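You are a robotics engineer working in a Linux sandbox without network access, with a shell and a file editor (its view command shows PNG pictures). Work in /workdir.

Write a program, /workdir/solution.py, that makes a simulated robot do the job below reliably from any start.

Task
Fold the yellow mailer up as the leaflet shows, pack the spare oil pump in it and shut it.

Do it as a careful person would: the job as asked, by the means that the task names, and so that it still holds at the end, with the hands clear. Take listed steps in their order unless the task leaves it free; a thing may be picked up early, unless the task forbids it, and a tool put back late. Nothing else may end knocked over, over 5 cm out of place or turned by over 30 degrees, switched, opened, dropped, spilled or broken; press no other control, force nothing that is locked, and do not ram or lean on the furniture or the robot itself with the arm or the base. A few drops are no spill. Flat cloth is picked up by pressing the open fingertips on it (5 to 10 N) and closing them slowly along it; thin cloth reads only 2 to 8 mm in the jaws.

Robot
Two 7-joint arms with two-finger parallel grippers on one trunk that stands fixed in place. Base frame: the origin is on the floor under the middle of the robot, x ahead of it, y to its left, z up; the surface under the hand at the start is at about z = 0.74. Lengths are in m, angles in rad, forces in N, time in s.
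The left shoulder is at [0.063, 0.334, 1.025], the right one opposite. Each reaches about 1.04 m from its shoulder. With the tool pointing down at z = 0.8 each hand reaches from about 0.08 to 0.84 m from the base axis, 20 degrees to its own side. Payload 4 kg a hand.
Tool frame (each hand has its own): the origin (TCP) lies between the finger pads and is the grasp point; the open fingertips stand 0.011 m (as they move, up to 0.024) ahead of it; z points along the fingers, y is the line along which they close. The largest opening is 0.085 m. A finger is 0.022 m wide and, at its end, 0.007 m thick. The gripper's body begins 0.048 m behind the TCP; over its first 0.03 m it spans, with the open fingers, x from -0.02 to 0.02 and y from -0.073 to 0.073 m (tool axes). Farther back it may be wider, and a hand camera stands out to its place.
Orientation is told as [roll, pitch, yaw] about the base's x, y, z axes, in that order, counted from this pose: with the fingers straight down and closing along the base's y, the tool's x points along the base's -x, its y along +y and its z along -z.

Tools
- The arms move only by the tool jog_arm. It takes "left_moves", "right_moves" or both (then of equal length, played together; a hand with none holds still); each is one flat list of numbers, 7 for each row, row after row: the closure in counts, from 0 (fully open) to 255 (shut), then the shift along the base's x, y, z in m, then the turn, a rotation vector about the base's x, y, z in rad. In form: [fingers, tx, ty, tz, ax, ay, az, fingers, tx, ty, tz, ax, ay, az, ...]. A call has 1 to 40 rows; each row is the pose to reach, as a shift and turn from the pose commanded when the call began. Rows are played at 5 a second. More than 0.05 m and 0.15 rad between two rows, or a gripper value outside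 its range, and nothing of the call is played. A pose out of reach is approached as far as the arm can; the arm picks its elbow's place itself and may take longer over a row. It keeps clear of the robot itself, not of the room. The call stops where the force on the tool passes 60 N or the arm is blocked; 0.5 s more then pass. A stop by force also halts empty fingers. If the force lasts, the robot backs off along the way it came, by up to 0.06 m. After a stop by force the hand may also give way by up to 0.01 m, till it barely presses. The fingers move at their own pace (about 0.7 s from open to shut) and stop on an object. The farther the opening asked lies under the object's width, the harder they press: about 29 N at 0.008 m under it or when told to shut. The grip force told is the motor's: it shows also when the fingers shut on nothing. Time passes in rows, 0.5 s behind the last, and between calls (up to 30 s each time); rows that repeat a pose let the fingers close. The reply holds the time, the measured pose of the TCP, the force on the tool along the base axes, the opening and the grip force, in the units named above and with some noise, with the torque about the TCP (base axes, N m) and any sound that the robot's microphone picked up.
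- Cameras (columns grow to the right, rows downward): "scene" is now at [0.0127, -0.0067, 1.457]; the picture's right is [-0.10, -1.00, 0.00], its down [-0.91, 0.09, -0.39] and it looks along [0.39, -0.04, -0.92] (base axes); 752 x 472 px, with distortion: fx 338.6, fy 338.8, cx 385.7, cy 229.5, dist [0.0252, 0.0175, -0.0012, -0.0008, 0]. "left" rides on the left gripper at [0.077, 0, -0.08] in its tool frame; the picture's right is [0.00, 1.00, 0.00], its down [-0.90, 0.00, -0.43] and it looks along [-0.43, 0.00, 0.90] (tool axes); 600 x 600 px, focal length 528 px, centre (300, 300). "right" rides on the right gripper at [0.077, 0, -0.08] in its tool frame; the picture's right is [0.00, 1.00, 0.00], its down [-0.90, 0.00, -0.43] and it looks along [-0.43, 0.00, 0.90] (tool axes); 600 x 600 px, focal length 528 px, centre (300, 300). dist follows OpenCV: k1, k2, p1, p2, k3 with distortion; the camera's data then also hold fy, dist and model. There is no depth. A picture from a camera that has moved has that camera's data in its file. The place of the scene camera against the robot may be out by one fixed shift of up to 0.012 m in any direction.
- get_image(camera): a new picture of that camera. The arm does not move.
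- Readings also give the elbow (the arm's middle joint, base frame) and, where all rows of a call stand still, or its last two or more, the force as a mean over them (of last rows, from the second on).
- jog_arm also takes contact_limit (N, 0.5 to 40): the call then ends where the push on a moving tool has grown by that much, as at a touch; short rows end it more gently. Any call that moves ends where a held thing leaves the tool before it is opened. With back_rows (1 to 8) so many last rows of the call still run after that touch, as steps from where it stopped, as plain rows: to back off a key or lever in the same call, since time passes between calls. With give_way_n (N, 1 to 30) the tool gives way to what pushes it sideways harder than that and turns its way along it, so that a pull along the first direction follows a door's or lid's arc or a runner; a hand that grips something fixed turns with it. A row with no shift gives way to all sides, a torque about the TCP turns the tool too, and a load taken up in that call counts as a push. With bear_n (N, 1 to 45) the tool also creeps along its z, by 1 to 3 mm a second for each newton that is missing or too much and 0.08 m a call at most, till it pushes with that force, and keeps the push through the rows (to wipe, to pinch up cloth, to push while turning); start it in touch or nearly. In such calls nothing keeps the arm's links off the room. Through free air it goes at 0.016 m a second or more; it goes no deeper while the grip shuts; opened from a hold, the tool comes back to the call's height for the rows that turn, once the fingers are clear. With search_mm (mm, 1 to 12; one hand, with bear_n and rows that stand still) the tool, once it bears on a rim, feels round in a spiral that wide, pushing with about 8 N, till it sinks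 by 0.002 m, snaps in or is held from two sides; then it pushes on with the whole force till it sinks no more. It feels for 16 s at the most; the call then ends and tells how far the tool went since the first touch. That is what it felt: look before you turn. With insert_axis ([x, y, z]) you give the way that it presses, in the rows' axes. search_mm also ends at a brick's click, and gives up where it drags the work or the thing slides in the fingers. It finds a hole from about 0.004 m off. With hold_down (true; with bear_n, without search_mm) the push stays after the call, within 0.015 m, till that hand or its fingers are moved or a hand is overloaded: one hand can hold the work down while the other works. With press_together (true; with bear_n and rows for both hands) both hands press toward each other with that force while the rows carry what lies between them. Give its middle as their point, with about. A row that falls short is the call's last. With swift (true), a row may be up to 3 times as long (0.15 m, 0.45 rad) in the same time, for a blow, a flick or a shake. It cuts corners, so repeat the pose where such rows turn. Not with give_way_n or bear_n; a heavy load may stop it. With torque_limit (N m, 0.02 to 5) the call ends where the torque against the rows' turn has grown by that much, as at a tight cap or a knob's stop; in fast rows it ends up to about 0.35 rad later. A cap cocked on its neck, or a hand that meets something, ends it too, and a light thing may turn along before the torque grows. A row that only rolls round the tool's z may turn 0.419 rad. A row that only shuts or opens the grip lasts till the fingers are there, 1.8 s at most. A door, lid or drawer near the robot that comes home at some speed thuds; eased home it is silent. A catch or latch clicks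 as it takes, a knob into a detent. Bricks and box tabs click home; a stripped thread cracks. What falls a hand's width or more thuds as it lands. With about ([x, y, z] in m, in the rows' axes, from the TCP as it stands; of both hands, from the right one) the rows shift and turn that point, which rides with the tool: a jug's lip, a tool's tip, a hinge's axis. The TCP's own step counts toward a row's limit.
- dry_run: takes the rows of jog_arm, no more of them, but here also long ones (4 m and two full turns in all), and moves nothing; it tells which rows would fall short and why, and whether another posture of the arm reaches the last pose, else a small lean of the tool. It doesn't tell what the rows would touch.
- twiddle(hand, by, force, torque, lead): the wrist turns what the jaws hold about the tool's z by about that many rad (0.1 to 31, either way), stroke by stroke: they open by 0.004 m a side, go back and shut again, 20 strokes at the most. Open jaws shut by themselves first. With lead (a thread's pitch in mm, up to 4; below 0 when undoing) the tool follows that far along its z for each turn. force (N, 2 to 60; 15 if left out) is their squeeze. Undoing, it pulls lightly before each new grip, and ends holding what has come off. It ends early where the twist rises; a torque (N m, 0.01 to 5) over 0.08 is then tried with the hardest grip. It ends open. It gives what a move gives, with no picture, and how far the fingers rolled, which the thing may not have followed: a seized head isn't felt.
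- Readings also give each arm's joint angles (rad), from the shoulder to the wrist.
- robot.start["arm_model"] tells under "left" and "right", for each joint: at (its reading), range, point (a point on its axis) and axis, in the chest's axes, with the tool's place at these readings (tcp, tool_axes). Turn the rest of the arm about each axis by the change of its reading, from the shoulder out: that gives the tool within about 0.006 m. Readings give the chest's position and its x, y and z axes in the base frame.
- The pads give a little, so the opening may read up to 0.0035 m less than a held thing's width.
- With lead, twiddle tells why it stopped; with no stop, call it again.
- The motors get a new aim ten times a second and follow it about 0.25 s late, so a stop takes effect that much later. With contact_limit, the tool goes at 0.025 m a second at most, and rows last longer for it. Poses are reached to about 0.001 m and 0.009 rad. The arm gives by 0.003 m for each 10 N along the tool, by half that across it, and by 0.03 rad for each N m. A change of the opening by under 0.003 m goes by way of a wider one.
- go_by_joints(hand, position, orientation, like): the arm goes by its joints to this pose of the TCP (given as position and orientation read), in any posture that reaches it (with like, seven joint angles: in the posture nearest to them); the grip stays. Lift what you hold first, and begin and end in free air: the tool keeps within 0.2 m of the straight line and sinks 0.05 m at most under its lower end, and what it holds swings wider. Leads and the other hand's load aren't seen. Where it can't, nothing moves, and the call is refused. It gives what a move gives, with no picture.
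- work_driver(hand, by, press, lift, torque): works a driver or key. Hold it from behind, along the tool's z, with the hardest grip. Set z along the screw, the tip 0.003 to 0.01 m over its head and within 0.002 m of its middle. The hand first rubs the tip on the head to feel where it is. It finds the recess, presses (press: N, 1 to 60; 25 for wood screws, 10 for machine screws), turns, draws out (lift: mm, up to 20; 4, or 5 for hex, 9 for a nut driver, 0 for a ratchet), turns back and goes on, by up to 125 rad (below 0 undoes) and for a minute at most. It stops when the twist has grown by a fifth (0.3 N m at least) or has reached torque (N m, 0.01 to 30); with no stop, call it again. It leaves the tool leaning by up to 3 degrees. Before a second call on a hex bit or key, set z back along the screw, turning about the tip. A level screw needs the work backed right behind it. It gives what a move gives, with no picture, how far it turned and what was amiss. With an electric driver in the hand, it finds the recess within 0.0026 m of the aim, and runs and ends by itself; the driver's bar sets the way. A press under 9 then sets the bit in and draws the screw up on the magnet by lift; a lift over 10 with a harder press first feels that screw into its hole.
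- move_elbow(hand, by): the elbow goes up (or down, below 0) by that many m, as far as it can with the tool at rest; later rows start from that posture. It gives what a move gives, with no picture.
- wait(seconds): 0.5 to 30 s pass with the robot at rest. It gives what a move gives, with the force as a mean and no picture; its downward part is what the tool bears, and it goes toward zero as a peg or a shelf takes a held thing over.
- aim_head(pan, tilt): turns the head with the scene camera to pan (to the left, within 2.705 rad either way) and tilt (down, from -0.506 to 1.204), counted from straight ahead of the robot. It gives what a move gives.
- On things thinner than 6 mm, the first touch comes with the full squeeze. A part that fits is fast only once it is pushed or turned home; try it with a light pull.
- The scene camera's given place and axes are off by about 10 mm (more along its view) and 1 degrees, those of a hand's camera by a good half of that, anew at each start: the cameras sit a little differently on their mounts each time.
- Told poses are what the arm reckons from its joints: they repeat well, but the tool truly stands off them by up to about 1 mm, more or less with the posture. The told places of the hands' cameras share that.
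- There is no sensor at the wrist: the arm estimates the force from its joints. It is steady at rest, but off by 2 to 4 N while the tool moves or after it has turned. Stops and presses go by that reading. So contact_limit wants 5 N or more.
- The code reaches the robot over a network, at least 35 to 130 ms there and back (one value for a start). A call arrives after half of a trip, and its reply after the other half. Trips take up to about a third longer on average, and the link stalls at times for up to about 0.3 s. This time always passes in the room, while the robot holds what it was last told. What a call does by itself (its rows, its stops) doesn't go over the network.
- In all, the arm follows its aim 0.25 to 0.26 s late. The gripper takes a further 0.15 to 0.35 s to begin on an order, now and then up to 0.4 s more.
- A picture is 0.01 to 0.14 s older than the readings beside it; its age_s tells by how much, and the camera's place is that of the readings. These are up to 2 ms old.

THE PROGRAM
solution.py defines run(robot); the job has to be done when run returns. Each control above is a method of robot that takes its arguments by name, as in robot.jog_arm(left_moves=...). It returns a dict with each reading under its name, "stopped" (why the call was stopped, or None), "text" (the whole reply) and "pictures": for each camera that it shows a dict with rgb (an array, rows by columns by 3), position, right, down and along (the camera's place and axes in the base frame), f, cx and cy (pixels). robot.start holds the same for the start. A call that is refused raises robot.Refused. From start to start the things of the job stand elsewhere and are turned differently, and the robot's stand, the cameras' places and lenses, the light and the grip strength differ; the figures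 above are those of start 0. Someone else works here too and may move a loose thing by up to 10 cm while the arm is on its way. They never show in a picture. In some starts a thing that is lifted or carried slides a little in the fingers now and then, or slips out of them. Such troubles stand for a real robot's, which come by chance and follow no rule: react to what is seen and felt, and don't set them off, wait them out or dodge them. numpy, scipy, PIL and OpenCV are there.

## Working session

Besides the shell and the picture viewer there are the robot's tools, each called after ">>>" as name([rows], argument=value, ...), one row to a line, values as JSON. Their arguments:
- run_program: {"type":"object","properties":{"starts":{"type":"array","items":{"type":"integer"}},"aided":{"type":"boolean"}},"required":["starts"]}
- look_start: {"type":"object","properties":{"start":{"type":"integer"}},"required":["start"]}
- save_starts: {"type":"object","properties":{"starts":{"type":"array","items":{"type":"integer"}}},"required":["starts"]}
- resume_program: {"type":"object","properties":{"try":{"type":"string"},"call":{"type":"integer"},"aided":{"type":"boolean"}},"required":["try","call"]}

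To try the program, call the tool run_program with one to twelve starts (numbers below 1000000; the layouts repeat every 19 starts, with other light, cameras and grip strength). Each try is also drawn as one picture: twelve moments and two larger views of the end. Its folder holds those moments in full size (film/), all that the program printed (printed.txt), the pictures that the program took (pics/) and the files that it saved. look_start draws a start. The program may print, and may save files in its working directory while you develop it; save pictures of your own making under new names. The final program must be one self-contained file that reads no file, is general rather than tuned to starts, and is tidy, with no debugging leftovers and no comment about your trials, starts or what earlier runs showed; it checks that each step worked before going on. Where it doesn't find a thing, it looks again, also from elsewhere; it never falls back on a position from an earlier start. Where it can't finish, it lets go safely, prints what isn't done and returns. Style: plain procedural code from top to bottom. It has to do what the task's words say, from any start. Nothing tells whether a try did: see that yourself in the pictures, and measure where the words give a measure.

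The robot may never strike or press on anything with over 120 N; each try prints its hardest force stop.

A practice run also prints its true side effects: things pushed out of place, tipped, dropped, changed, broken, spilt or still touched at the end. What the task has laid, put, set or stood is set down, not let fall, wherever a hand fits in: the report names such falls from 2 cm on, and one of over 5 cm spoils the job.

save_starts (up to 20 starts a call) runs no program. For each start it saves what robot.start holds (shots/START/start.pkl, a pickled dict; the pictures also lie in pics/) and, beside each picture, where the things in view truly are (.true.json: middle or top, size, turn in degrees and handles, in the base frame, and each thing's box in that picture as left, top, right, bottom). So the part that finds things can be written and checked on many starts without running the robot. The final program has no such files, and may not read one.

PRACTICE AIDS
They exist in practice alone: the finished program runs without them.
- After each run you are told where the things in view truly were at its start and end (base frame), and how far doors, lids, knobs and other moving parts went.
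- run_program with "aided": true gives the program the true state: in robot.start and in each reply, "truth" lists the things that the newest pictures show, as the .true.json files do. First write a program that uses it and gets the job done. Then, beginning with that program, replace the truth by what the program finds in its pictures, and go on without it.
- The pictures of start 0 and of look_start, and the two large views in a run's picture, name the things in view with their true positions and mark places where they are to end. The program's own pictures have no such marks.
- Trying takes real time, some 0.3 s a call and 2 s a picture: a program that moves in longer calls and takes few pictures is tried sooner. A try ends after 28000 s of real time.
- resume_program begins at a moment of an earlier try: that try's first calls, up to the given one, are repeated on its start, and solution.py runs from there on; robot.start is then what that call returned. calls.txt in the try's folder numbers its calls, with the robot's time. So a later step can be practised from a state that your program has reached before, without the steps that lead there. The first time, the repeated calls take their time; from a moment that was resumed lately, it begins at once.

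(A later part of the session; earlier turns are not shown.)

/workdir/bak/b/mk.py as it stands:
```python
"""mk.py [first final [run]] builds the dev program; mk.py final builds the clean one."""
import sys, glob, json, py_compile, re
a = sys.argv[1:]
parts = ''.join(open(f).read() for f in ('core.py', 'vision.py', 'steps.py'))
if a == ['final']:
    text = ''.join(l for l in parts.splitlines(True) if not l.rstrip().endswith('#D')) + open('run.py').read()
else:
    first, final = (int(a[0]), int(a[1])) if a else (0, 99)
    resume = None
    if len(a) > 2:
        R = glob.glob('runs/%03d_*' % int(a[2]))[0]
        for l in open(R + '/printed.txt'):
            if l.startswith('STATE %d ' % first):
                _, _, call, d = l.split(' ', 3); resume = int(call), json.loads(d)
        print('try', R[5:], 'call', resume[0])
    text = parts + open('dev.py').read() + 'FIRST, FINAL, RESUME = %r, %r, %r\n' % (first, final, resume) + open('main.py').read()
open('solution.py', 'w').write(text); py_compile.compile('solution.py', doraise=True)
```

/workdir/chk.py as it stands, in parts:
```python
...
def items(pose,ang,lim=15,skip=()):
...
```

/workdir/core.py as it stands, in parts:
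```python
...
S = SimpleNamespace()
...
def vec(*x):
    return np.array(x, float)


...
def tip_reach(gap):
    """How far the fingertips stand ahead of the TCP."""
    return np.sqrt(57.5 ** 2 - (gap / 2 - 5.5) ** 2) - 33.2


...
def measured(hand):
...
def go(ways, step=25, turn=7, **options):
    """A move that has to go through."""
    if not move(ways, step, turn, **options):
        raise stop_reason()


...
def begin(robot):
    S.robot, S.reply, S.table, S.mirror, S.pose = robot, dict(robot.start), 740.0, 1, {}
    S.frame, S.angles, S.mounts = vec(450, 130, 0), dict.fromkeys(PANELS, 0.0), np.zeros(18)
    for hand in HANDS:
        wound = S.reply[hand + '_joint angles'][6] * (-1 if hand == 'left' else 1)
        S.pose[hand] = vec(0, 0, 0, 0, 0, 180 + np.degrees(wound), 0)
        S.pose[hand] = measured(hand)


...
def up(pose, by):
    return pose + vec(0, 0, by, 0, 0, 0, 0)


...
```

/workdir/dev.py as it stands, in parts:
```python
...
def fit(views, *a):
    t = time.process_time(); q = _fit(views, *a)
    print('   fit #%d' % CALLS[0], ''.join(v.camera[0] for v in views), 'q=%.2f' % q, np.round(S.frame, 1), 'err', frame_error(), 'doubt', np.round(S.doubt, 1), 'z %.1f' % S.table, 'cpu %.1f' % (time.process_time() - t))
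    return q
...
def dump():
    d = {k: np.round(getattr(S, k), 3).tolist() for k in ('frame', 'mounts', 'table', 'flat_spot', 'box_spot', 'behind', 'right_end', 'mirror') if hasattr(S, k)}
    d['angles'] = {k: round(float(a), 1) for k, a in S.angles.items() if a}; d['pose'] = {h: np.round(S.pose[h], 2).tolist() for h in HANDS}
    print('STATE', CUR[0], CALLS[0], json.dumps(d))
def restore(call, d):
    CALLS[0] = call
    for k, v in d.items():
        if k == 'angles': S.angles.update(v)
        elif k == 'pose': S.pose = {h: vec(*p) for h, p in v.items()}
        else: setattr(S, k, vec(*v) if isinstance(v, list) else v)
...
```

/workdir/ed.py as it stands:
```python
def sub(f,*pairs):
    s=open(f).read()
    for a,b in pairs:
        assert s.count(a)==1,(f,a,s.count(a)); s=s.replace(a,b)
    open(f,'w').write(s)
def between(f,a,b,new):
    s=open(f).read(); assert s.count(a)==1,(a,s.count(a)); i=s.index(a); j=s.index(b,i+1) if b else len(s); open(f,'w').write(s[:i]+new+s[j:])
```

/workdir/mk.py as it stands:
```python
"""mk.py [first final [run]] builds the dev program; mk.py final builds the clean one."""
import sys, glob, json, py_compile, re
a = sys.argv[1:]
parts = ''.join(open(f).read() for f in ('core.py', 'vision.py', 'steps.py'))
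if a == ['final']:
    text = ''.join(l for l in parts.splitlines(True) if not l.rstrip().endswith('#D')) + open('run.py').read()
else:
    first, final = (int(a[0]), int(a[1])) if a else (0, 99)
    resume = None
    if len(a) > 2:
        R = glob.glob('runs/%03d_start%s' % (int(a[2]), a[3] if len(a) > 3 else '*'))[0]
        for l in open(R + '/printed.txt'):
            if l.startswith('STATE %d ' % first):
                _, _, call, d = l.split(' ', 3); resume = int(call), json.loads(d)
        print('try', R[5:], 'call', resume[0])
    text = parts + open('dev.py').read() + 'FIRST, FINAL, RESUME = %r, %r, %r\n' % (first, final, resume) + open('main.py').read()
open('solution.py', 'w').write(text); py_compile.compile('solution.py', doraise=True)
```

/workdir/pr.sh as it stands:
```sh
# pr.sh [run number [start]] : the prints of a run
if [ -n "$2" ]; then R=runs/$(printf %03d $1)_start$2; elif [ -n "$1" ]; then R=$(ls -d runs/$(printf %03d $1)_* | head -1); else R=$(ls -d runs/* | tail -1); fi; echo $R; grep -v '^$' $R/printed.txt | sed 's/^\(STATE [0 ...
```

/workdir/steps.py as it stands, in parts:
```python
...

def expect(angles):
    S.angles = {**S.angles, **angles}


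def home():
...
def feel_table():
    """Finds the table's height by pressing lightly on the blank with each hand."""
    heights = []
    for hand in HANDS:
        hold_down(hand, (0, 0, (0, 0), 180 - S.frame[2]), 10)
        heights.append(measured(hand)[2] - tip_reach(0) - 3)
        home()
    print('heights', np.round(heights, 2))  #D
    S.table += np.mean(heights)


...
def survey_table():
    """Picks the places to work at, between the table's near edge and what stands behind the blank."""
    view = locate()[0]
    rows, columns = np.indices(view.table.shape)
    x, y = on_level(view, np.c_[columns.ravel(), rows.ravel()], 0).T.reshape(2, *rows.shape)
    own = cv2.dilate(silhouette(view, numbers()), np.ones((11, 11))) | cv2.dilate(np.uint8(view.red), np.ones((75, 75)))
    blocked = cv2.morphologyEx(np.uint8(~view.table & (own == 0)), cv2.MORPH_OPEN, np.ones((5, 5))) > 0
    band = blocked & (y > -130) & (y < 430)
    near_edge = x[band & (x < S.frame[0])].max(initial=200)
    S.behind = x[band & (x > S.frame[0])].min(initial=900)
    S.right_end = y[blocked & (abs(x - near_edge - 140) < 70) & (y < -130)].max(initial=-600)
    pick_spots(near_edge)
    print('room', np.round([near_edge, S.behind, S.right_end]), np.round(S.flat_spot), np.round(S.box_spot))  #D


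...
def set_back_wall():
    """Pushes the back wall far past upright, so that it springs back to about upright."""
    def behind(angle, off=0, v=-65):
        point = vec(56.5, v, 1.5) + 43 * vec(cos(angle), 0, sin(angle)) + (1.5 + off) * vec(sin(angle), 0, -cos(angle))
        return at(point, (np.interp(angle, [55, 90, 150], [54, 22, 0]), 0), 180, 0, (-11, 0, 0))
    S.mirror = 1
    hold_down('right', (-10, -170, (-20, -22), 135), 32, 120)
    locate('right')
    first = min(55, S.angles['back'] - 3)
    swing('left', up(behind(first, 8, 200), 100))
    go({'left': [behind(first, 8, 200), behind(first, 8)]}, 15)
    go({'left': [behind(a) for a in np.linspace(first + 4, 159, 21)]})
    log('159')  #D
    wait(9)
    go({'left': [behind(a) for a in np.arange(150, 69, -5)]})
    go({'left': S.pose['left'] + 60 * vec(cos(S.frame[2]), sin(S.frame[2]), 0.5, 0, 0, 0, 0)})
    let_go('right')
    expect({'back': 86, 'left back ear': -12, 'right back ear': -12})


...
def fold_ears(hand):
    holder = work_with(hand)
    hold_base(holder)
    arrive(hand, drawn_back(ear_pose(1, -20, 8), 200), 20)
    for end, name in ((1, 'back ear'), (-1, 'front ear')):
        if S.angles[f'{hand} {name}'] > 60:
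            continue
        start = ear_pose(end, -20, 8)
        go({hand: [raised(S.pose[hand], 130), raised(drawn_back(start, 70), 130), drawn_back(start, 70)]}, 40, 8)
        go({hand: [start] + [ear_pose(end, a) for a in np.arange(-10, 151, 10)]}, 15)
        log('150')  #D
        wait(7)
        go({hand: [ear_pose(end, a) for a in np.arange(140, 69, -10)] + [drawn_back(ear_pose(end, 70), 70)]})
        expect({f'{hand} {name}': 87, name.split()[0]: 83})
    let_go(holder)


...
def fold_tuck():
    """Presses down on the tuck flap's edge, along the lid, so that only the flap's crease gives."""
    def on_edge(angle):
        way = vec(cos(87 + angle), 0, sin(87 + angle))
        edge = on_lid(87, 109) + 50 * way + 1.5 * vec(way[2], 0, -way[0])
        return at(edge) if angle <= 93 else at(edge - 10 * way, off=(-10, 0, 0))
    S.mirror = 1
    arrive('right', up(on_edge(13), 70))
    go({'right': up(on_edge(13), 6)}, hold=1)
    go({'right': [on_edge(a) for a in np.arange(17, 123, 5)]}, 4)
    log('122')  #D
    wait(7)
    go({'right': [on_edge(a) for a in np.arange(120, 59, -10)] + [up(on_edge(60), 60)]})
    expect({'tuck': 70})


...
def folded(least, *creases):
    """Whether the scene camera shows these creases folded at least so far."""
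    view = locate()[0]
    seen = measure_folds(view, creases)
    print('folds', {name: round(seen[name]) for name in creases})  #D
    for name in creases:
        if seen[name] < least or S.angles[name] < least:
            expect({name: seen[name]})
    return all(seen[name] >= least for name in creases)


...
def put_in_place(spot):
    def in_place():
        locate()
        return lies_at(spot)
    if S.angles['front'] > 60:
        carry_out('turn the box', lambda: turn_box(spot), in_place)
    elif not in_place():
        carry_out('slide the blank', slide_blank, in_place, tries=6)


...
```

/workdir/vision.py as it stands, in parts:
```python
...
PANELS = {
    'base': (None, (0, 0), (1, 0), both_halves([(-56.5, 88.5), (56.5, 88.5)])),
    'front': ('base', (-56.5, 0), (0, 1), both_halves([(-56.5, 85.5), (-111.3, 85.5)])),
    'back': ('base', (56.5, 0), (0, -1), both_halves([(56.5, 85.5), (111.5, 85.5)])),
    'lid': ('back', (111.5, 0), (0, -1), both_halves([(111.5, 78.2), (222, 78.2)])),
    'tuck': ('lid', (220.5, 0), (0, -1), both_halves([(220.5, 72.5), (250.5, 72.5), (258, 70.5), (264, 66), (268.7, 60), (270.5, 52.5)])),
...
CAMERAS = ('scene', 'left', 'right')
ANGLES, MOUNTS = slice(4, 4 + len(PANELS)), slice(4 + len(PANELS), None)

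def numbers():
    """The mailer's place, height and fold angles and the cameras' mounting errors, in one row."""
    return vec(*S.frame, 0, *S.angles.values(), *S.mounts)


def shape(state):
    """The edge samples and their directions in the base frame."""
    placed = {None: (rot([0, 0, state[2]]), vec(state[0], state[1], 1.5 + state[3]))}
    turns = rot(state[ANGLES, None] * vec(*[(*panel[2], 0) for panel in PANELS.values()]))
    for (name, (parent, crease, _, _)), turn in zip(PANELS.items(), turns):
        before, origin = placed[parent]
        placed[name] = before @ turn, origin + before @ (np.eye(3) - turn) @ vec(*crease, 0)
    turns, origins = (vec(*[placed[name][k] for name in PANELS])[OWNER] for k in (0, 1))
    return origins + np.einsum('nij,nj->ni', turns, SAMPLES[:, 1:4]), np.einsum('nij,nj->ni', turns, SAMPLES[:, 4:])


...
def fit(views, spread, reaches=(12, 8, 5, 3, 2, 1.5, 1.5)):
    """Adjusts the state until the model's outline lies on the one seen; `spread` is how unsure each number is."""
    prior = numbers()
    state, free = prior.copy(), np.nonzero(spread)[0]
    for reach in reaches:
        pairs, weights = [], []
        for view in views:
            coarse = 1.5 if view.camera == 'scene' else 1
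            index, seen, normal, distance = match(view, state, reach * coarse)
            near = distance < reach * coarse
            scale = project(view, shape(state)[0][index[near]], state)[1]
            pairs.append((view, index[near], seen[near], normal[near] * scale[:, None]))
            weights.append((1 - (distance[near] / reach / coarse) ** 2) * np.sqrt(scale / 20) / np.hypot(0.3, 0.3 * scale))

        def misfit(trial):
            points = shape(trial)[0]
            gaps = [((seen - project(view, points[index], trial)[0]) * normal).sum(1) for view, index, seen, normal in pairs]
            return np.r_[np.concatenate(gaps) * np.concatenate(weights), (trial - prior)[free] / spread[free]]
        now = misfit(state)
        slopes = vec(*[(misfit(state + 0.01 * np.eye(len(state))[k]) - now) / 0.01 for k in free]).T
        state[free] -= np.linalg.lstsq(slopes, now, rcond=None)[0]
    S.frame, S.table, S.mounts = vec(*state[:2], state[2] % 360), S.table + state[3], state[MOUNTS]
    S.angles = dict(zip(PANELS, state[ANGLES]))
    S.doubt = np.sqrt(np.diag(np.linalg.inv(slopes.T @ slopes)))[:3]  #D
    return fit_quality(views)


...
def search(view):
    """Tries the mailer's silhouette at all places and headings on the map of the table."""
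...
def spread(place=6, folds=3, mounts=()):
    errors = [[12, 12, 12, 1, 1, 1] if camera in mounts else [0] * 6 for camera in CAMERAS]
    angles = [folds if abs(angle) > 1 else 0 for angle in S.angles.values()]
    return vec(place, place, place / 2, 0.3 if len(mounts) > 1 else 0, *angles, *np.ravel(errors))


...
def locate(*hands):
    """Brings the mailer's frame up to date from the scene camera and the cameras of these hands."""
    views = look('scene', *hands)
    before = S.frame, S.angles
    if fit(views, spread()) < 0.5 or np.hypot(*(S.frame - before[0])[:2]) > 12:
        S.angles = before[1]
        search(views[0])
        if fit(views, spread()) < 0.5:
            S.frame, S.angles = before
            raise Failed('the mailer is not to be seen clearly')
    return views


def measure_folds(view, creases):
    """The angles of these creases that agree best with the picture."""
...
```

```bash
cd /workdir; for s in 15 16; do sh pr.sh 49 $s | grep -v '^STATE\|^ fit' | tail -22; done
```

```text
 end #331 t=797 llw=95 | d [-3.6, 0.2, 0.2] | L [-5, -1, -1] R [-1, -1, 0]
folds {'right wing': 88}
== fold the left wing #332 t=797
 grip #337 t=807 lid=1 tf=13 | d [1.0, -0.3, 0.2] | L [-4, -2, -1] R [-2, -1, 1] r gap 3.2 f 39
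 158 #339 t=816 lid=-2 rlw=153 tf=15 | d [-2.5, -0.0, 0.4] | L [-9, -3, -2] R [0, 2, 0] r gap 2.9 f 39
 end #346 t=840 lid=-1 rlw=91 tf=14 | d [-2.3, -0.8, 0.4] | L [-3, -2, 0] R [-1, -3, 0]
folds {'left wing': 88}
== fold the tuck flap #347 t=840
 122 #352 t=854 | d [0.9, 0.2, 0.1] | L [-4, -3, 1] R [-1, -1, 1]
 end #356 t=867 | d [0.7, 0.2, 0.1] | L [-4, -2, 0] R [-1, -3, 1]
folds {'tuck': 35}
== fold the tuck flap #357 t=867
 122 #362 t=880 | d [0.9, -0.3, -0.0] | L [-5, -1, 0] R [0, -1, 2]
 end #366 t=894 | d [0.7, -0.2, -0.0] | L [-5, -1, 0] R [1, -2, 1]
folds {'tuck': 35}
== fold the tuck flap #367 t=894
 122 #372 t=907 | d [0.8, -0.2, -0.0] | L [-4, -1, 0] R [-2, -1, 2]
 end #376 t=921 | d [0.6, -0.1, -0.0] | L [-4, -1, -1] R [-2, -3, 2]
folds {'tuck': 45}
<run_path>.Hopeless: could not fold the tuck flap
 J [-0.079, 0.176, 0.07, 1.714, -0.012, 1.253, 0.152] [0.361, 0.22, 0.038, 1.658, -0.012, 1.264, -0.319] elbows [0.1342, 0.3411, 1.439] [0.1479, -0.302, 1.4351]
 exc #377 t=921 | d [0.7, -0.1, -0.1] | L [-4, -1, -1] R [-2, -3, 2]
 end #354 t=840 llw=93 | d [-1.7, 1.2, 0.5] | L [1, -2, -3] R [-1, -1, -1]
folds {'right wing': 88}
== fold the left wing #355 t=840
 grip #360 t=851 lid=1 tf=13 | d [0.4, 0.8, 0.1] | L [1, 0, -3] R [0, 1, 1] r gap 3.2 f 30
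 158 #362 t=859 lid=0 rlw=154 tf=14 | d [-1.1, 0.3, 0.4] | L [0, -5, -2] R [2, 3, 0] r gap 2.9 f 30
 end #369 t=883 lid=1 rlw=92 tf=13 | d [-1.0, -0.1, 0.4] | L [1, -1, -2] R [-1, 0, 0]
folds {'left wing': 87}
== fold the tuck flap #370 t=883
 122 #375 t=897 | d [0.8, 0.8, 0.3] | L [-1, -1, -2] R [0, 1, 0]
 end #379 t=911 | d [0.8, 0.8, 0.3] | L [-1, -1, -3] R [-1, 1, 0]
folds {'tuck': 50}
== fold the tuck flap #380 t=911
 122 #385 t=925 | d [1.2, 0.7, 0.4] | L [2, 0, -3] R [-1, 0, 0]
 end #389 t=939 | d [1.2, 0.7, 0.4] | L [1, 0, -2] R [0, 0, 0]
folds {'tuck': 50}
== fold the tuck flap #390 t=939
 122 #395 t=952 | d [1.3, 0.7, 0.4] | L [0, 0, -2] R [-1, 0, 0]
 end #399 t=966 | d [1.3, 0.7, 0.4] | L [1, -1, -2] R [0, 0, 0]
folds {'tuck': 45}
<run_path>.Hopeless: could not fold the tuck flap
 J [-0.122, 0.176, 0.019, 1.71, -0.007, 1.253, 0.145] [0.365, 0.22, 0.038, 1.653, -0.009, 1.269, -0.326] elbows [0.133, 0.3441, 1.439] [0.148, -0.3019, 1.4349]
 exc #400 t=966 | d [0.9, 1.6, 0.7] | L [1, -1, -2] R [0, 0, 0]
```

View /workdir/runs/049_start4/film.png

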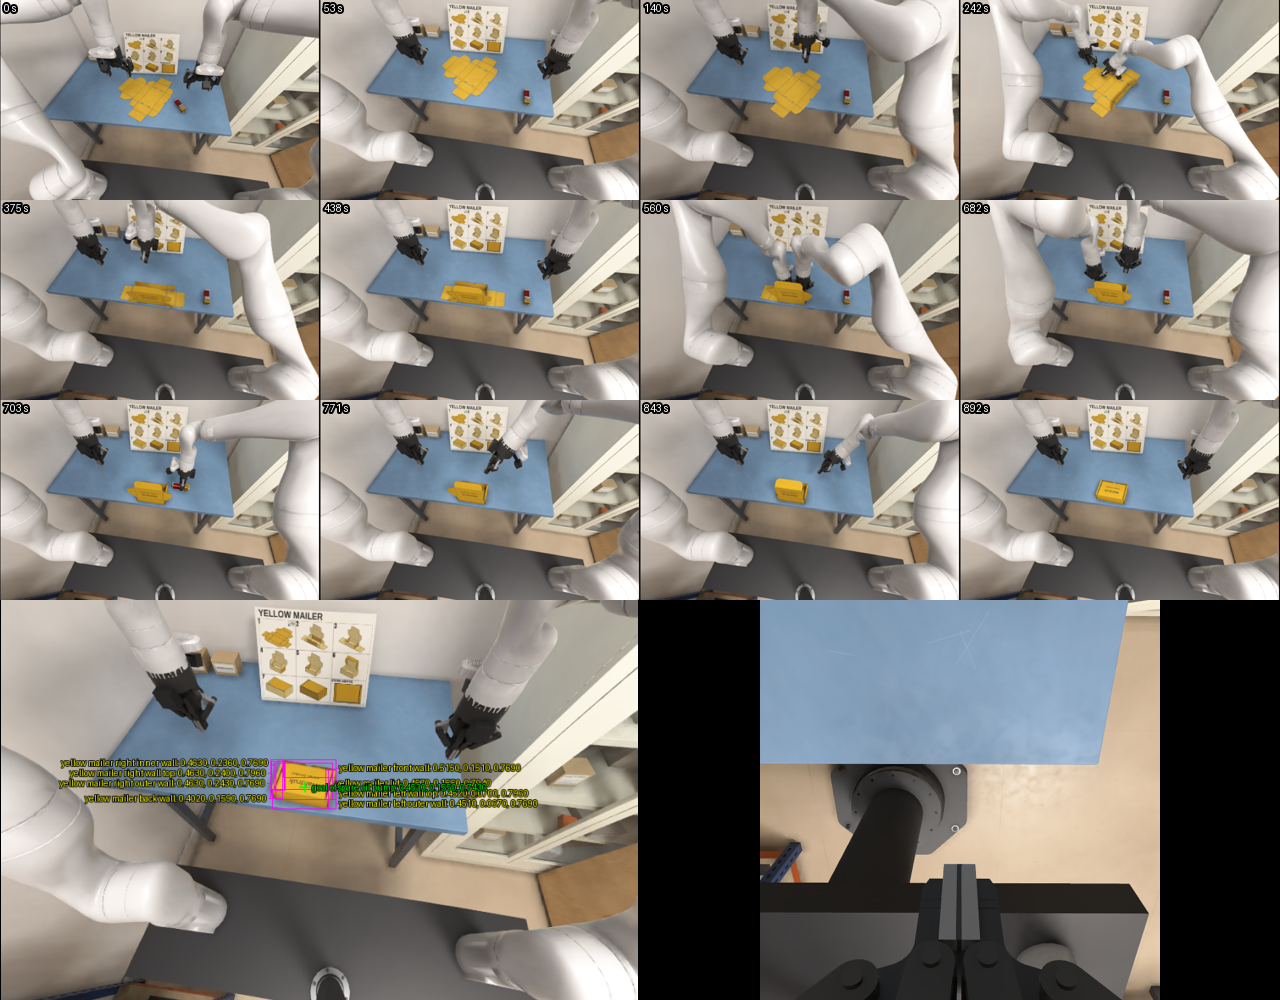

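```bash
cd /workdir && sh pr.sh 49 15 | grep -v '^STATE' | head -175 | cut -c1-150; for s in 4 9 16; do sh pr.sh 49 $s | grep 'heights\|floor\|DRIFT\|REFUSED\|room\|seat\|: \|==' | grep -v 'TEXT\|folds' | cut -c1-90 | tr '\n' ';'; echo; done
```

```text
runs/049_start15
 fit #5 s q=0.97 [510. 156.9 303.8] err [8.8, -15.5, -0.9]
 fit #7 l q=0.82 [507.7 134.4 303.1] err [-8.9, -1.2, -0.1]
 fit #9 ls q=0.88 [507.7 134.6 303.1] err [-8.4, -1.3, -0.2]
 fit #10 s q=0.97 [507.7 134.7 303.1] err [-8.4, -1.3, -0.2]
room [ 279. 727. -416.] [450. 130. 60.] [445. 114. 180.]
== move the pump aside #10 t=34
pump [406. -58. 71.] [402. -60. 251.] ([402, -50, 757], 71.0, 0)
 STOPPED #18 stopped in row 6 (right hand): the force on the tool changed by as much as was asked; the commanded pose now l
 down 0.5 #18 t=48 | d [-8.6, -1.3, -0.1] | L [0, 5, 0] R [-1, 1, -3] r gap 34.0 f 45
 end #22 t=56 | d [-8.4, -1.3, -0.2] | L [0, 5, -1] R [1, 1, 0]
 fit #24 s q=0.98 [507.7 134.8 303.1] err [-8.4, -1.4, -0.2]
== slide the blank #24 t=56
 end #35 t=85 | d [-49.2, -46.0, 63.6] | L [1, 5, 1] R [1, 2, 0]
 fit #36 s q=0.08 [507.2 144.8 305.4] err [-42.5, -49.3, 61.4]
 fit #36 s q=0.93 [447.7 143.9 7. ] err [-4.5, 7.6, -0.2]
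== slide the blank #36 t=85
 end #47 t=112 | d [-14.2, -11.2, 47.1] | L [4, 1, -1] R [0, 0, -2]
 fit #48 s q=0.05 [456.4 143. 7.9] err [-22.8, -8.9, 46.2]
 fit #48 s q=0.96 [440.3 123.9 54.6] err [2.7, 8.4, -0.5]
== line up the cameras #48 t=112
 fit #51 sl q=0.67 [440.2 123.8 54.6] err [2.7, 8.6, -0.5]
 fit #58 sr q=0.78 [439.7 123.5 54.6] err [3.3, 8.4, -0.5]
heights [-1.04 -0.24]
 fit #79 lllrrrs q=0.89 [434.4 131.3 54.4] err [0.1, -0.6, -0.3]
 end #79 t=197 | d [0.1, -0.6, -0.3] | L [5, -3, -1] R [-1, 2, -1]
== fold the front wall #79 t=197
 fit #82 sl q=0.89 [434.2 130.9 54.3] err [0.4, -0.4, -0.3]
 fit #89 sr q=0.88 [434.6 130.9 54.3] err [0.1, -0.3, -0.2]
 floor -0.5 #90 t=214 | d [0.2, -0.4, -0.1] | L [6, 4, 30] R [1, 1, 3]
 flick #91 t=217 fw=49 | d [0.2, -0.4, -0.1] | L [12, 3, 30] R [-10, -2, 5] r gap 52.4 f 6
 rest #92 t=219 fw=20 | d [0.2, -0.4, -0.1] | L [7, 3, 30] R [0, -1, -2]
 157 #94 t=228 fw=144 lfe=-18 rfe=-18 | d [0.1, -0.7, -0.2] | L [7, 2, 30] R [-10, 1, 12] r gap 52.8 f 5
 end #101 t=254 fw=87 lfe=-13 rfe=-13 | d [0.6, -1.0, -0.3] | L [4, -4, 0] R [0, 1, -1]
 fit #102 s q=0.98 [436.1 131.3 54.4] err [-0.6, -0.0, -0.3]
folds {'front': 87}
== raise the back wall #102 t=254
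 fit #105 sr q=0.99 [436.1 130.3 54.2] err [0.2, 0.6, -0.2]
 fit #113 sl q=0.98 [437.3 132.6 54. ] err [0.6, -0.2, -0.0]
 floor -1.5 #114 t=275 | d [0.6, -0.2, -0.0] | L [5, -2, 3] R [-8, -1, 24]
 flick #115 t=278 tf=56 | d [5.2, -1.1, 0.1] | L [12, -3, 3] R [-8, 1, 23] l gap 52.8 f 4
 rest #116 t=280 tf=24 | d [5.2, -1.1, 0.1] | L [4, -2, -1] R [1, 1, 20]
 grip #119 t=288 tf=66 | d [5.0, -1.2, -0.0] | L [12, -5, 1] R [0, 2, 21] l gap 2.9 f 39
 pulled #126 t=310 bw=105 lid=4 tf=-6 | d [3.6, -1.0, -0.0] tilt 3 | L [12, -4, -15] R [-1, 2, 29] l gap 2.9 f 40
 end #133 t=331 bw=56 lid=1 tf=14 | d [2.1, -1.9, 0.0] | L [5, -2, 0] R [1, -1, 1]
 fit #134 s q=0.97 [441.1 133.5 53.9] err [-0.9, 0.7, 0.1]
folds {'back': 55}
== set the back wall #134 t=331
 fit #137 sr q=0.95 [440.6 133.6 54. ] err [-0.6, 0.2, 0.0]
 fit #143 sr q=0.95 [441.6 133.6 54. ] err [-0.2, 0.9, 0.0]
 159 #146 t=355 bw=140 lbe=-6 rbe=-6 riw=1 rwt=-1 | d [-0.1, 0.8, 0.0] | L [11, 2, 16] R [-10, 3, 31]
 end #153 t=380 bw=86 lbe=-11 rbe=-11 | d [-0.4, 0.8, 0.0] | L [5, -2, 0] R [2, 0, -1]
 fit #154 s q=0.98 [441.4 133.9 54.2] err [-0.5, 0.5, -0.2]
folds {'back': 86}
== fold the right ears #154 t=380
== turn the box #154 t=380
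 fit #157 sr q=0.93 [441.1 133.8 54.2] err [-0.3, 0.4, -0.2]
 end #165 t=407 | d [1.0, 0.2, 0.0] | L [-4, -3, 0] R [-1, 0, 1]
 fit #166 s q=0.96 [444.4 114.4 180.3] err [0.4, 0.4, -0.3]
 fit #169 sl q=0.93 [443.2 114.8 179.9] err [-0.6, 0.8, 0.1]
 fit #175 sr q=0.98 [444.7 113.7 180. ] err [0.5, -0.1, -0.0]
 150 #177 t=430 bw=84 lbe=149 | d [-0.2, -0.1, -0.0] | L [1, -6, 24] R [0, 1, 1]
 150 #181 t=448 bw=80 fw=86 lbe=88 lfe=149 | d [-0.2, 0.4, -0.0] | L [0, -5, 24] R [4, 1, 0]
 end #187 t=467 lfe=88 | d [-0.3, 0.7, -0.0] | L [-5, -2, -1] R [0, 1, -1]
 fit #188 s q=0.96 [445.1 114. 180.2] err [0.1, 1.0, -0.2]
folds {'right back ear': 87, 'right front ear': 88}
== fold the left ears #188 t=467
 fit #191 sr q=0.93 [446.3 114.2 180. ] err [1.5, 0.9, -0.0]
 fit #197 sl q=0.91 [445.6 113.1 180.1] err [0.5, -0.9, -0.1]
 150 #199 t=490 bw=84 fw=83 rbe=148 | d [-0.2, -1.2, -0.2] | L [-8, -3, -1] R [6, 5, 25]
 150 #203 t=508 bw=81 fw=85 rbe=87 rfe=150 | d [-0.5, -1.9, -0.2] | L [-5, -4, 0] R [5, 4, 27]
 end #209 t=528 rfe=88 | d [-0.4, -0.9, -0.1] | L [-5, -3, -1] R [-1, 0, 1]
 fit #210 s q=0.96 [446.2 114.5 180.1] err [0.2, 0.5, -0.1]
folds {'left back ear': 87, 'left front ear': 90}
== fold the right side #210 t=528
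 fit #213 sl q=0.95 [445.2 115.1 179.8] err [-0.6, 0.9, 0.2]
 fit #219 sr q=0.97 [447.1 115.3 179.9] err [0.9, 1.3, 0.1]
 square #223 t=556 bw=87 fw=87 | d [0.4, 1.3, -0.1] | L [1, -6, 27] R [0, 0, -1]
 fit #227 sr q=0.98 [447.1 114. 179.9] err [0.4, -0.0, -0.1]
 floor -0.4 #228 t=563 | d [0.4, -0.0, -0.1] | L [1, -6, 27] R [1, 1, 5]
 flick #229 t=566 liw=37 lwt=12 | d [0.4, -0.0, -0.2] | L [0, -13, 28] R [2, 10, 6] r gap 52.4 f 5
 rest #230 t=568 liw=14 lwt=-0 | d [0.4, -0.0, -0.2] | L [0, -5, 27] R [1, -1, 0]
 arc #232 t=576 lbe=90 lfe=90 liw=28 low=90 lwt=11 | d [-0.3, 0.3, -0.1] | L [-1, -5, 26] R [0, 3, 0] r gap 30.0 f 1
 top #236 t=590 liw=30 lwt=81 | d [-0.3, 0.3, -0.1] | L [-1, -5, 26] R [0, -1, 7]
 roof #237 t=594 lbe=88 lfe=88 liw=16 low=51 lwt=41 | d [-0.3, 0.3, -0.1] | L [-2, -5, 27] R [0, 1, 0]
 gather #243 t=603 lbe=89 lfe=89 liw=26 low=88 lwt=76 | d [-0.6, 0.3, -0.2] | L [-2, -4, 26] R [2, 2, 2]
 low #247 t=610 liw=60 low=90 lwt=98 | d [-0.2, -1.0, 0.1] | L [-7, -1, 0] R [-1, -1, 6] r gap 26.4 f 2
 pinched #248 t=613 liw=108 lwt=72 | d [0.3, -0.0, 0.1] | L [-6, -1, -1] R [-2, -1, 3] r gap 9.2 f 36
 pressed #249 t=615 | d [0.3, -0.0, 0.1] | L [-6, -2, -1] R [8, 5, 29] r gap 9.2 f 37
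 TEXT #253 [('heard', 'click, click')]
 seat 56.4 #253 t=623 lbe=90 lfe=90 liw=86 low=90 lwt=94 | d [0.3, 1.2, 0.1] | L [-6, -1, -1] R [8, 2, 19]
 end #257 t=630 low=90 lwt=93 | d [0.1, 2.0, -0.3] | L [-4, -2, 1] R [0, 0, 2]
 fit #258 s q=0.97 [448. 113.4 180.1] err [1.0, 1.4, -0.5]
folds {'right outer': 87}
== fold the left side #258 t=630
 fit #261 sr q=0.97 [448.5 113. 179.8] err [1.2, 1.0, 0.2]
 fit #268 sl q=0.99 [448.4 113. 179.9] err [0.7, -0.0, -0.3]
 floor -1.1 #269 t=648 | d [0.7, -0.0, -0.3] | L [-5, -2, 4] R [7, 7, 25]
 flick #270 t=651 riw=41 rwt=11 | d [-1.0, -2.0, -0.1] | L [-4, -11, 6] R [7, 11, 24] l gap 52.8 f 5
 rest #271 t=653 riw=16 rwt=-0 | d [-1.0, -2.0, -0.1] | L [-5, -1, -2] R [5, 4, 23]
 arc #273 t=660 rbe=90 rfe=90 riw=30 row=90 rwt=10 | d [-1.0, -2.0, -0.2] | L [-8, -5, 1] R [3, 5, 22]
 top #277 t=674 riw=34 rwt=78 | d [-1.3, -2.0, -0.2] | L [-5, -2, 4] R [3, 4, 23]
 roof #278 t=678 rbe=87 rfe=88 riw=18 row=50 rwt=40 | d [-1.3, -2.0, -0.1] | L [-6, -2, -1] R [3, 4, 22]
 gather #284 t=687 rbe=90 rfe=90 riw=30 row=90 rwt=70 | d [-1.5, -2.0, 0.1] | L [-6, -4, -1] R [2, 3, 22] l gap 46.4 f 2
 low #288 t=694 riw=62 row=89 rwt=98 | d [-2.9, 1.7, 0.3] | L [-6, -2, 4] R [0, 2, 0] l gap 25.6 f 3
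 pinched #289 t=701 riw=109 row=90 rwt=71 | d [-1.9, 0.2, 0.3] | L [-5, 0, 5] R [-1, 1, -1] l gap 9.2 f 15
 TEXT #290 [('heard', 'click, click')]
 pressed #290 t=703 riw=99 rwt=82 | d [-2.4, 0.2, 0.3] tilt 1 | L [-3, -2, 21] R [2, 1, -1] l gap 9.2 f 42
 seat 55.5 #294 t=710 riw=87 rwt=94 | d [-1.4, -0.0, 0.1] | L [-1, -3, 24] R [1, 0, 0]
 end #298 t=719 rwt=93 | d [-1.4, -0.8, 0.3] | L [-5, -2, 0] R [1, -1, 1]
 fit #299 s q=0.96 [450.6 113.9 180.4] err [0.9, 0.2, -0.1]
folds {'left outer': 87}
== pack the pump #299 t=719
 fit #300 s q=0.97 [450.7 113.8 180.4] err [1.0, 0.1, -0.2]
pump [ 464. -204. 360.] [ 454. -205. 180.] ([459, -205, 757], 0.0, 0)
 fit #307 s q=0.92 [450.7 113.8 180.4] err [1.0, 0.2, -0.2]
 STOPPED #309 stopped in row 6 (right hand): the force on the tool changed by as much as was asked; the commanded pose now l
 down 0.3 #309 t=737 | d [1.0, 0.2, -0.2] | L [-5, -2, 0] R [-1, 0, -2] r gap 34.0 f 45
 end #313 t=750 | d [0.9, 0.2, -0.4] | L [-5, -1, -1] R [-1, -2, 0]
pump ends [[ 0. 59. 0.]
 [ -0. -51. 0.]] ([449, 108, 760], -90.0, 0) [451. 110. 90.]
== fold the right wing #317 t=756
 fit #320 sl q=0.94 [450.2 113.5 179.8] err [0.4, -0.3, 0.2]
 grip #322 t=765 lid=2 tf=11 | d [-0.1, -0.5, 0.2] | L [-5, -1, 0] R [-1, -1, 2] l gap 2.9 f 39
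 158 #324 t=773 llw=160 lid=-1 tf=14 | d [-3.6, -0.3, 0.2] | L [-5, -2, -1] R [-4, 0, 0] l gap 2.9 f 40
 end #331 t=797 llw=95 | d [-3.6, 0.2, 0.2] | L [-5, -1, -1] R [-1, -1, 0]
 fit #332 s q=0.95 [454.6 112.9 179.6] err [0.9, -0.3, 0.4]
folds {'right wing': 88}
== fold the left wing #332 t=797
 fit #335 sr q=0.91 [454.7 113. 179.6] err [1.0, -0.2, 0.1]
 grip #337 t=807 lid=1 tf=13 | d [1.0, -0.3, 0.2] | L [-4, -2, -1] R [-2, -1, 1] r gap 3.2 f 39
 158 #339 t=816 lid=-2 rlw=153 tf=15 | d [-2.5, -0.0, 0.4] | L [-9, -3, -2] R [0, 2, 0] r gap 2.9 f 39
 end #346 t=840 lid=-1 rlw=91 tf=14 | d [-2.3, -0.8, 0.4] | L [-3, -2, 0] R [-1, -3, 0]
 fit #347 s q=0.96 [457.6 113.7 179.9] err [0.6, -0.0, 0.1]
folds {'left wing': 88}
== fold the tuck flap #347 t=840
 fit #350 sr q=0.97 [457.7 114. 179.9] err [0.9, 0.2, 0.1]
 122 #352 t=854 | d [0.9, 0.2, 0.1] | L [-4, -3, 1] R [-1, -1, 1]
 end #356 t=867 | d [0.7, 0.2, 0.1] | L [-4, -2, 0] R [-1, -3, 1]
 fit #357 s q=0.90 [457.6 113.6 180. ] err [0.6, -0.1, -0.0]
folds {'tuck': 35}
== fold the tuck flap #357 t=867
 fit #360 sr q=0.83 [457.7 113.6 180. ] err [0.9, -0.3, -0.0]
 122 #362 t=880 | d [0.9, -0.3, -0.0] | L [-5, -1, 0] R [0, -1, 2]
 end #366 t=894 | d [0.7, -0.2, -0.0] | L [-5, -1, 0] R [1, -2, 1]
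 fit #367 s q=0.89 [457.8 113.6 180.2] err [0.8, -0.1, -0.2]
folds {'tuck': 35}
== fold the tuck flap #367 t=894
 fit #370 sr q=0.83 [457.6 113.6 180. ] err [0.8, -0.2, -0.0]
 122 #372 t=907 | d [0.8, -0.2, -0.0] | L [-4, -1, 0] R [-2, -1, 2]
 end #376 t=921 | d [0.6, -0.1, -0.0] | L [-4, -1, -1] R [-2, -3, 2]
 fit #377 s q=0.89 [457.7 113.7 180.1] err [0.7, -0.1, -0.1]
folds {'tuck': 45}
<run_path>.Hopeless: could not fold the tuck flap
 J [-0.079, 0.176, 0.07, 1.714, -0.012, 1.253, 0.152] [0.361, 0.22, 0.038, 1.658, -0.012, 1.264, -0.319] elbows [0.1342, 0.3411, 1.439] [0.1479, -0.30
 exc #377 t=921 | d [0.7, -0.1, -0.1] | L [-4, -1, -1] R [-2, -3, 2]
room [ 362. 843. -350.] [462. 130. 60.] [445. 150. 180.];== move the pump aside #10 t=33; STOPPED #18 stopped in row 6 (right hand): the force on the tool changed by as much as wa;== slide the blank #24 t=53;== line up the cameras #36 t=77;heights [-0.24 -0.64];== fold the front wall #68 t=165; floor 0.7 #79 t=181 | d [0.4, -0.7, -0.0] | L [5, 12, 28] R [-2, 0, 7] r gap 51.9 f 1;== raise the back wall #91 t=223; floor 0.9 #103 t=244 | d [-0.6, -0.6, 0.1] | L [3, 7, 4] R [-10, 3, 26] l gap 51.7 f 1;== set the back wall #123 t=300;== fold the right ears #143 t=351;== turn the box #143 t=351;== fold the left ears #176 t=438;== fold the right side #198 t=500; floor 0.5 #215 t=533 | d [-0.7, 0.5, -0.0] | L [9, -9, 24] R [2, 2, 9] r gap 51.9 f 1; seat 57.6 #240 t=591 lbe=90 liw=86 low=90 lwt=94 | d [-1.8, 1.0, 0.0] | L [4, -6, -3] R [;== fold the left side #245 t=598; floor 0.5 #256 t=616 | d [-0.3, 0.4, 0.1] | L [5, -8, 7] R [5, 8, 25] l gap 51.9 f 2; seat 57.9 #281 t=680 rbe=90 riw=86 rwt=94 | d [-1.7, -0.3, -0.1] | L [11, -5, 30] R [-1, ;== pack the pump #286 t=689; STOPPED #296 stopped in row 6 (right hand): the force on the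 tool changed by as much as w;== fold the right wing #304 t=724;== fold the left wing #319 t=765;== fold the tuck flap #334 t=809;== shut the lid #344 t=838;
room [ 220. 644. -462.] [414. 130. 60.] [445. 100. 180.];== move the pump aside #10 t=34; STOPPED #18 stopped in row 6 (right hand): the force on the tool changed by as much as wa;== slide the blank #24 t=53;== slide the blank #35 t=73;== line up the cameras #47 t=93;heights [-0.44 -0.74];== fold the front wall #78 t=177; floor 0.2 #89 t=193 | d [-0.4, 0.4, -0.3] | L [4, 5, 22] R [-1, -2, 5] r gap 52.4 f 2;== raise the back wall #101 t=233; floor 0.3 #113 t=254 | d [-0.5, 1.1, 0.0] | L [3, 0, -2] R [-7, 0, 25];== set the back wall #133 t=310;== fold the right ears #153 t=358;== turn the box #153 t=358;== fold the left ears #186 t=443;== fold the right side #208 t=504; floor 0.3 #225 t=536 | d [-0.1, 1.7, -0.0] | L [5, -6, 18] R [1, 2, 7]; seat 57.1 #250 t=594 liw=86 lwt=94 | d [-2.0, -0.1, 0.1] | L [-2, -1, -7] R [7, 3, 25];== fold the left side #255 t=601; floor 0.2 #266 t=618 | d [1.6, 0.8, -0.1] | L [0, -2, 0] R [4, 6, 25]; seat 57.3 #291 t=676 riw=86 rwt=94 | d [-0.5, -0.8, 0.4] | L [6, -2, 22] R [-3, 1, -1];== pack the pump #296 t=684; STOPPED #306 stopped in row 6 (right hand): the force on the tool changed by as much as w;== fold the right wing #314 t=722;== fold the left wing #329 t=764;== fold the tuck flap #344 t=805;== shut the lid #354 t=831; STOPPED #367 stopped in row 2 (left hand): the held thing left the tool; the commanded po;
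room [ 319. 795. -357.] [450. 130. 60.] [445. 150. 180.];== move the pump aside #10 t=31; STOPPED #18 stopped in row 6 (right hand): the force on the tool changed by as much as wa;== slide the blank #24 t=51;== slide the blank #37 t=82;== slide the blank #49 t=110;== slide the blank #60 t=132;== line up the cameras #72 t=152;heights [-0.34 0.06];== fold the front wall #103 t=238; floor -0.9 #114 t=254 | d [-0.5, 0.6, 0.4] | L [3, 10, 27] R [0, 0, 3];== raise the back wall #126 t=293; floor -1.1 #138 t=313 | d [0.3, 0.6, 0.3] | L [1, 2, 0] R [-10, 2, 26];== set the back wall #158 t=369;== fold the right ears #178 t=419;== turn the box #178 t=419;== fold the left ears #212 t=507;== fold the right side #234 t=568; floor -0.7 #251 t=600 | d [1.1, 0.6, 0.1] | L [4, -4, 19] R [0, 0, 3]; seat 55.7 #276 t=666 liw=86 lwt=94 | d [1.2, 1.6, -0.1] | L [1, 0, -2] R [5, 4, 18];== fold the left side #281 t=673; floor -1.5 #292 t=690 | d [1.1, -0.3, 0.0] | L [3, -2, 2] R [7, 8, 26]; seat 55.3 #317 t=752 riw=86 rwt=94 | d [0.7, -1.1, 0.0] | L [8, 0, 23] R [0, -1, 0];== pack the pump #322 t=760; STOPPED #332 stopped in row 6 (right hand): the force on the tool changed by as much as w;== fold the right wing #340 t=798;== fold the left wing #355 t=840;== fold the tuck flap #370 t=883;== fold the tuck flap #380 t=911;== fold the tuck flap #390 t=939;<run_path>.Hopeless: could not fold the tuck flap;
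```

```bash
cd /workdir && ls -la --time-style=full-iso runs/049_start16/printed.txt runs/049_start4/printed.txt; ls runs/049_start15/pics | tail -8; cat > /tmp/e2.py <<'EOF'
import sys; sys.path.insert(0,'.')
from ed import *
f='steps.py'
sub(f,('''def expect(angles):
    S.angles = {**S.angles, **angles}
''','''def expect(angles):
    """Notes the angles that creases should now rest at; every look starts from them."""
    S.angles = S.expected = {**S.expected, **angles}
'''),
('''    go({'right': up(on_edge(13), 6)}, hold=1)
    go({'right': [on_edge(a) for a in np.arange(17, 123, 5)]}, 4)
''','''    go({'right': up(on_edge(15), 6)}, hold=1)
    go({'right': [up(on_edge(a), np.interp(a, [25, 70], [-5, 0])) for a in np.arange(17, 123, 5)]}, 4)
'''),
('''    view = locate()[0]
    seen = measure_folds(view, creases)''','''    view = locate()[0]
    S.angles = S.expected
    seen = measure_folds(view, creases)'''),
("S.angles[name] < least:","S.expected[name] < least:"),
("first = min(55, S.angles['back'] - 3)","first = min(55, S.angles['back'] - 3)"),
("if S.angles[f'{hand} {name}'] > 60:","if S.expected[f'{hand} {name}'] > 60:"),
("if S.angles['front'] > 60:","if S.expected['front'] > 60:"),
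)
sub('vision.py',('''    before = S.frame, S.angles
    if fit(views, spread()) < 0.5 or np.hypot(*(S.frame - before[0])[:2]) > 12:
        S.angles = before[1]
        search(views[0])
        if fit(views, spread()) < 0.5:
            S.frame, S.angles = before
''','''    before, S.angles = S.frame, S.expected
    if fit(views, spread()) < 0.5 or np.hypot(*(S.frame - before)[:2]) > 12:
        S.angles = S.expected
        search(views[0])
        if fit(views, spread()) < 0.5:
            S.frame, S.angles = before, S.expected
'''))
sub('core.py',("    S.frame, S.angles, S.mounts = vec(450, 130, 0), dict.fromkeys(PANELS, 0.0), np.zeros(18)\n","    S.frame, S.mounts = vec(450, 130, 0), np.zeros(18)\n    S.angles = S.expected = dict.fromkeys(PANELS, 0.0)\n"))
sub('dev.py',("for k, a in S.angles.items() if a}","for k, a in S.expected.items() if a}"),("if k == 'angles': S.angles.update(v)","if k == 'angles': expect(v)"))
EOF
python3 /tmp/e2.py; grep -h '^STATE 15' runs/049_start15/printed.txt | cut -c1-1200;  python3 mk.py 15 99 49 15
```

```text
-rw-r--r-- 1 agent agent 25171 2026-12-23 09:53:04.435052437 +0000 runs/049_start16/printed.txt
-rw-r--r-- 1 agent agent 26064 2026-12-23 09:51:21.387052437 +0000 runs/049_start4/printed.txt
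400_scene.json
400_scene.png
402_scene.json
402_scene.png
403_right.json
403_right.png
410_scene.json
410_scene.png
STATE 15 347 {"frame": [457.612, 113.725, 179.884], "mounts": [9.106, 0.975, -32.151, 1.716, -0.174, -0.769, -0.902, -2.306, -0.557, -0.649, 0.828, -0.1, -0.704, -3.955, -3.219, 0.016, 0.502, 0.206], "table": 740.818, "flat_spot": [450.0, 130.0, 60.0], "box_spot": [445.0, 114.236, 180.0], "behind": 727.446, "right_end": -415.764, "mirror": -1, "angles": {"front": 86.9, "back": 86.1, "lid": 0.0, "tuck": 15.4, "right front ear": 89.5, "right back ear": 88.2, "right wing": 88.0, "right outer": 90.7, "right top": 93.0, "right inner": 87.0, "left front ear": 90.9, "left back ear": 88.7, "left wing": 87.7, "left outer": 89.6, "left top": 93.0, "left inner": 87.0}, "pose": {"left": [430.0, 380.0, 290.0, 0.0, 0.0, 180.0, 0.0], "right": [430.0, -200.0, 290.0, 0.0, 0.0, 180.0, 0.0]}}
try 049_start15 call 347
```

```bash
cd /workdir && for s in 4 9 15 16; do grep -h 'lllrrrs\|heights' runs/049_start$s/printed.txt; done; cat > /tmp/e3.py <<'EOF'
import sys; sys.path.insert(0,'.')
from ed import *
sub('vision.py',("slice(4, 4 + len(PANELS)), slice(4 + len(PANELS), None)","slice(3, 3 + len(PANELS)), slice(3 + len(PANELS), None)"),
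("The mailer's place, height and fold angles","The mailer's place, heading and fold angles"),
("vec(*S.frame, 0, *S.angles.values()","vec(*S.frame, *S.angles.values()"),
("1.5 + state[3])","1.5)"),
("S.frame, S.table, S.mounts = vec(*state[:2], state[2] % 360), S.table + state[3], state[MOUNTS]","S.frame, S.mounts = vec(*state[:2], state[2] % 360), state[MOUNTS]"),
("place / 2, 0.3 if len(mounts) > 1 else 0, *angles","place / 2, *angles"))
sub('steps.py',("measured(hand)[2] - tip_reach(0) - 3)","measured(hand)[2] - tip_reach(0) - 2.6)"))
EOF
python3 /tmp/e3.py;  python3 mk.py 15 99 49 15
```

```text
heights [-0.24 -0.64]
   fit #68 lllrrrs q=0.85 [486.1 127.5  61. ] err [0.2, -0.9, -0.0] doubt [0.1 0.  0.1] z 739.4 cpu 1.2
heights [-0.44 -0.74]
   fit #78 lllrrrs q=0.89 [412.2 137.8  58. ] err [0.1, 0.3, -0.1] doubt [0.1 0.  0.1] z 739.8 cpu 1.3
heights [-1.04 -0.24]
   fit #79 lllrrrs q=0.89 [434.4 131.3  54.4] err [0.1, -0.6, -0.3] doubt [0.1 0.1 0.1] z 740.8 cpu 1.2
heights [-0.34  0.06]
   fit #103 lllrrrs q=0.88 [460.7 129.4  62.4] err [-0.7, 0.4, 0.6] doubt [0.1 0.  0.1] z 741.9 cpu 1.3
try 049_start15 call 347
```

>>> resume_program(try="049_start15", call=347, aided=true)

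```text
start 15: the program ran to its end; ended at 918 s after 29 calls; force stops 0; side effects: none; picture: runs/050_start15/film.png
truly, at the start (base frame, m): yellow mailer middle [0.502, 0.141, 0.741], turned -147.0 degrees; spare oil pump middle [0.402, -0.05, 0.757], turned 71.0 degrees; yellow mailer inside top [0.504, 0.138, 0.743], turned -147.0 degrees; yellow mailer right lid wing middle [0.511, -0.052, 0.741], turned to 0.0 degrees (shut 90.0, open 0.0); yellow mailer tuck flap middle [0.635, -0.065, 0.741], turned to -0.0 degrees (shut 90.0, open 0.0); yellow mailer lid middle [0.592, 0.001, 0.741], turned to -0.0 degrees (shut 90.0, open 0.0); yellow mailer right back ear middle [0.454, 0.012, 0.741], turned to 0.0 degrees (shut 90.0, open 0.0); yellow mailer front wall middle [0.457, 0.212, 0.741], turned to 0.0 degrees (shut 90.0, open 0.0); yellow mailer left front ear middle [0.549, 0.27, 0.741], turned to -0.0 degrees (shut 90.0, open 0.0); yellow mailer back wall middle [0.547, 0.07, 0.741], turned to -0.0 degrees (shut 90.0, open 0.0); yellow mailer left outer wall middle [0.599, 0.204, 0.741], turned to -0.0 degrees (shut 90.0, open 0.0); yellow mailer right front ear middle [0.365, 0.151, 0.741], turned to -0.0 degrees (shut 90.0, open 0.0); yellow mailer left wall top middle [0.625, 0.221, 0.741], turned to 0.0 degrees (shut 90.0, open 0.0); yellow mailer left lid wing middle [0.674, 0.053, 0.741], turned to 0.0 degrees (shut 90.0, open 0.0); yellow mailer right outer wall middle [0.404, 0.078, 0.741], turned to -0.0 degrees (shut 90.0, open 0.0); yellow mailer right wall top middle [0.378, 0.062, 0.741], turned to 0.0 degrees (shut 90.0, open 0.0)
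truly, at the end (base frame, m): yellow mailer middle [0.467, 0.113, 0.741], turned 88.0 degrees; yellow mailer inside top [0.463, 0.113, 0.743], turned 88.0 degrees; yellow mailer right wall top middle [0.47, 0.198, 0.796], turned to 92.0 degrees (shut 90.0, open 0.0); yellow mailer left lid wing middle [0.46, 0.038, 0.828], turned to 95.1 degrees (shut 90.0, open 0.0); yellow mailer tuck flap middle [0.503, 0.112, 0.874], turned to 69.8 degrees (shut 90.0, open 0.0); yellow mailer right outer wall middle [0.47, 0.202, 0.769], turned to 89.5 degrees (shut 90.0, open 0.0); yellow mailer right inner wall middle [0.47, 0.195, 0.769], turned to 87.3 degrees (shut 90.0, open 0.0); yellow mailer right front ear middle [0.504, 0.197, 0.77], turned to 89.4 degrees (shut 90.0, open 0.0); yellow mailer lid middle [0.446, 0.114, 0.839], turned to 37.4 degrees (shut 90.0, open 0.0); yellow mailer left wall top middle [0.464, 0.028, 0.796], turned to 92.0 degrees (shut 90.0, open 0.0); yellow mailer left outer wall middle [0.464, 0.025, 0.769], turned to 89.5 degrees (shut 90.0, open 0.0); yellow mailer left back ear middle [0.433, 0.029, 0.767], turned to 89.5 degrees (shut 90.0, open 0.0); yellow mailer left inner wall middle [0.464, 0.032, 0.769], turned to 87.2 degrees (shut 90.0, open 0.0); yellow mailer left front ear middle [0.498, 0.027, 0.77], turned to 89.4 degrees (shut 90.0, open 0.0); yellow mailer back wall middle [0.411, 0.115, 0.769], turned to 91.4 degrees (shut 90.0, open 0.0); yellow mailer front wall middle [0.526, 0.111, 0.768], turned to 84.5 degrees (shut 90.0, open 0.0)
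truly, parts that move: yellow mailer right lid wing turns from 90 (shut) to 0 (open) degrees: 0 at the start, 0 to 154.2 on the way, 91.2 at the end; yellow mailer tuck flap turns from 90 (shut) to 0 (open) degrees: -0 at the start, -6.3 to 119.2 on the way, 69.8 at the end; yellow mailer lid turns from 90 (shut) to 0 (open) degrees: -0 at the start, -2.4 to 63.8 on the way, 37.4 at the end; yellow mailer right back ear turns from 90 (shut) to 0 (open) degrees: 0 at the start, -26 to 148 on the way, 89.5 at the end; yellow mailer front wall turns from 90 (shut) to 0 (open) degrees: 0 at the start, 0 to 146.8 on the way, 84.5 at the end; yellow mailer left front ear turns from 90 (shut) to 0 (open) degrees: -0 at the start, -27.9 to 149.1 on the way, 89.4 at the end; yellow mailer back wall turns from 90 (shut) to 0 (open) degrees: -0 at the start, -0.1 to 147.1 on the way, 91.4 at the end; yellow mailer left outer wall turns from 90 (shut) to 0 (open) degrees: -0 at the start, -0.1 to 90.5 on the way, 89.5 at the end
```

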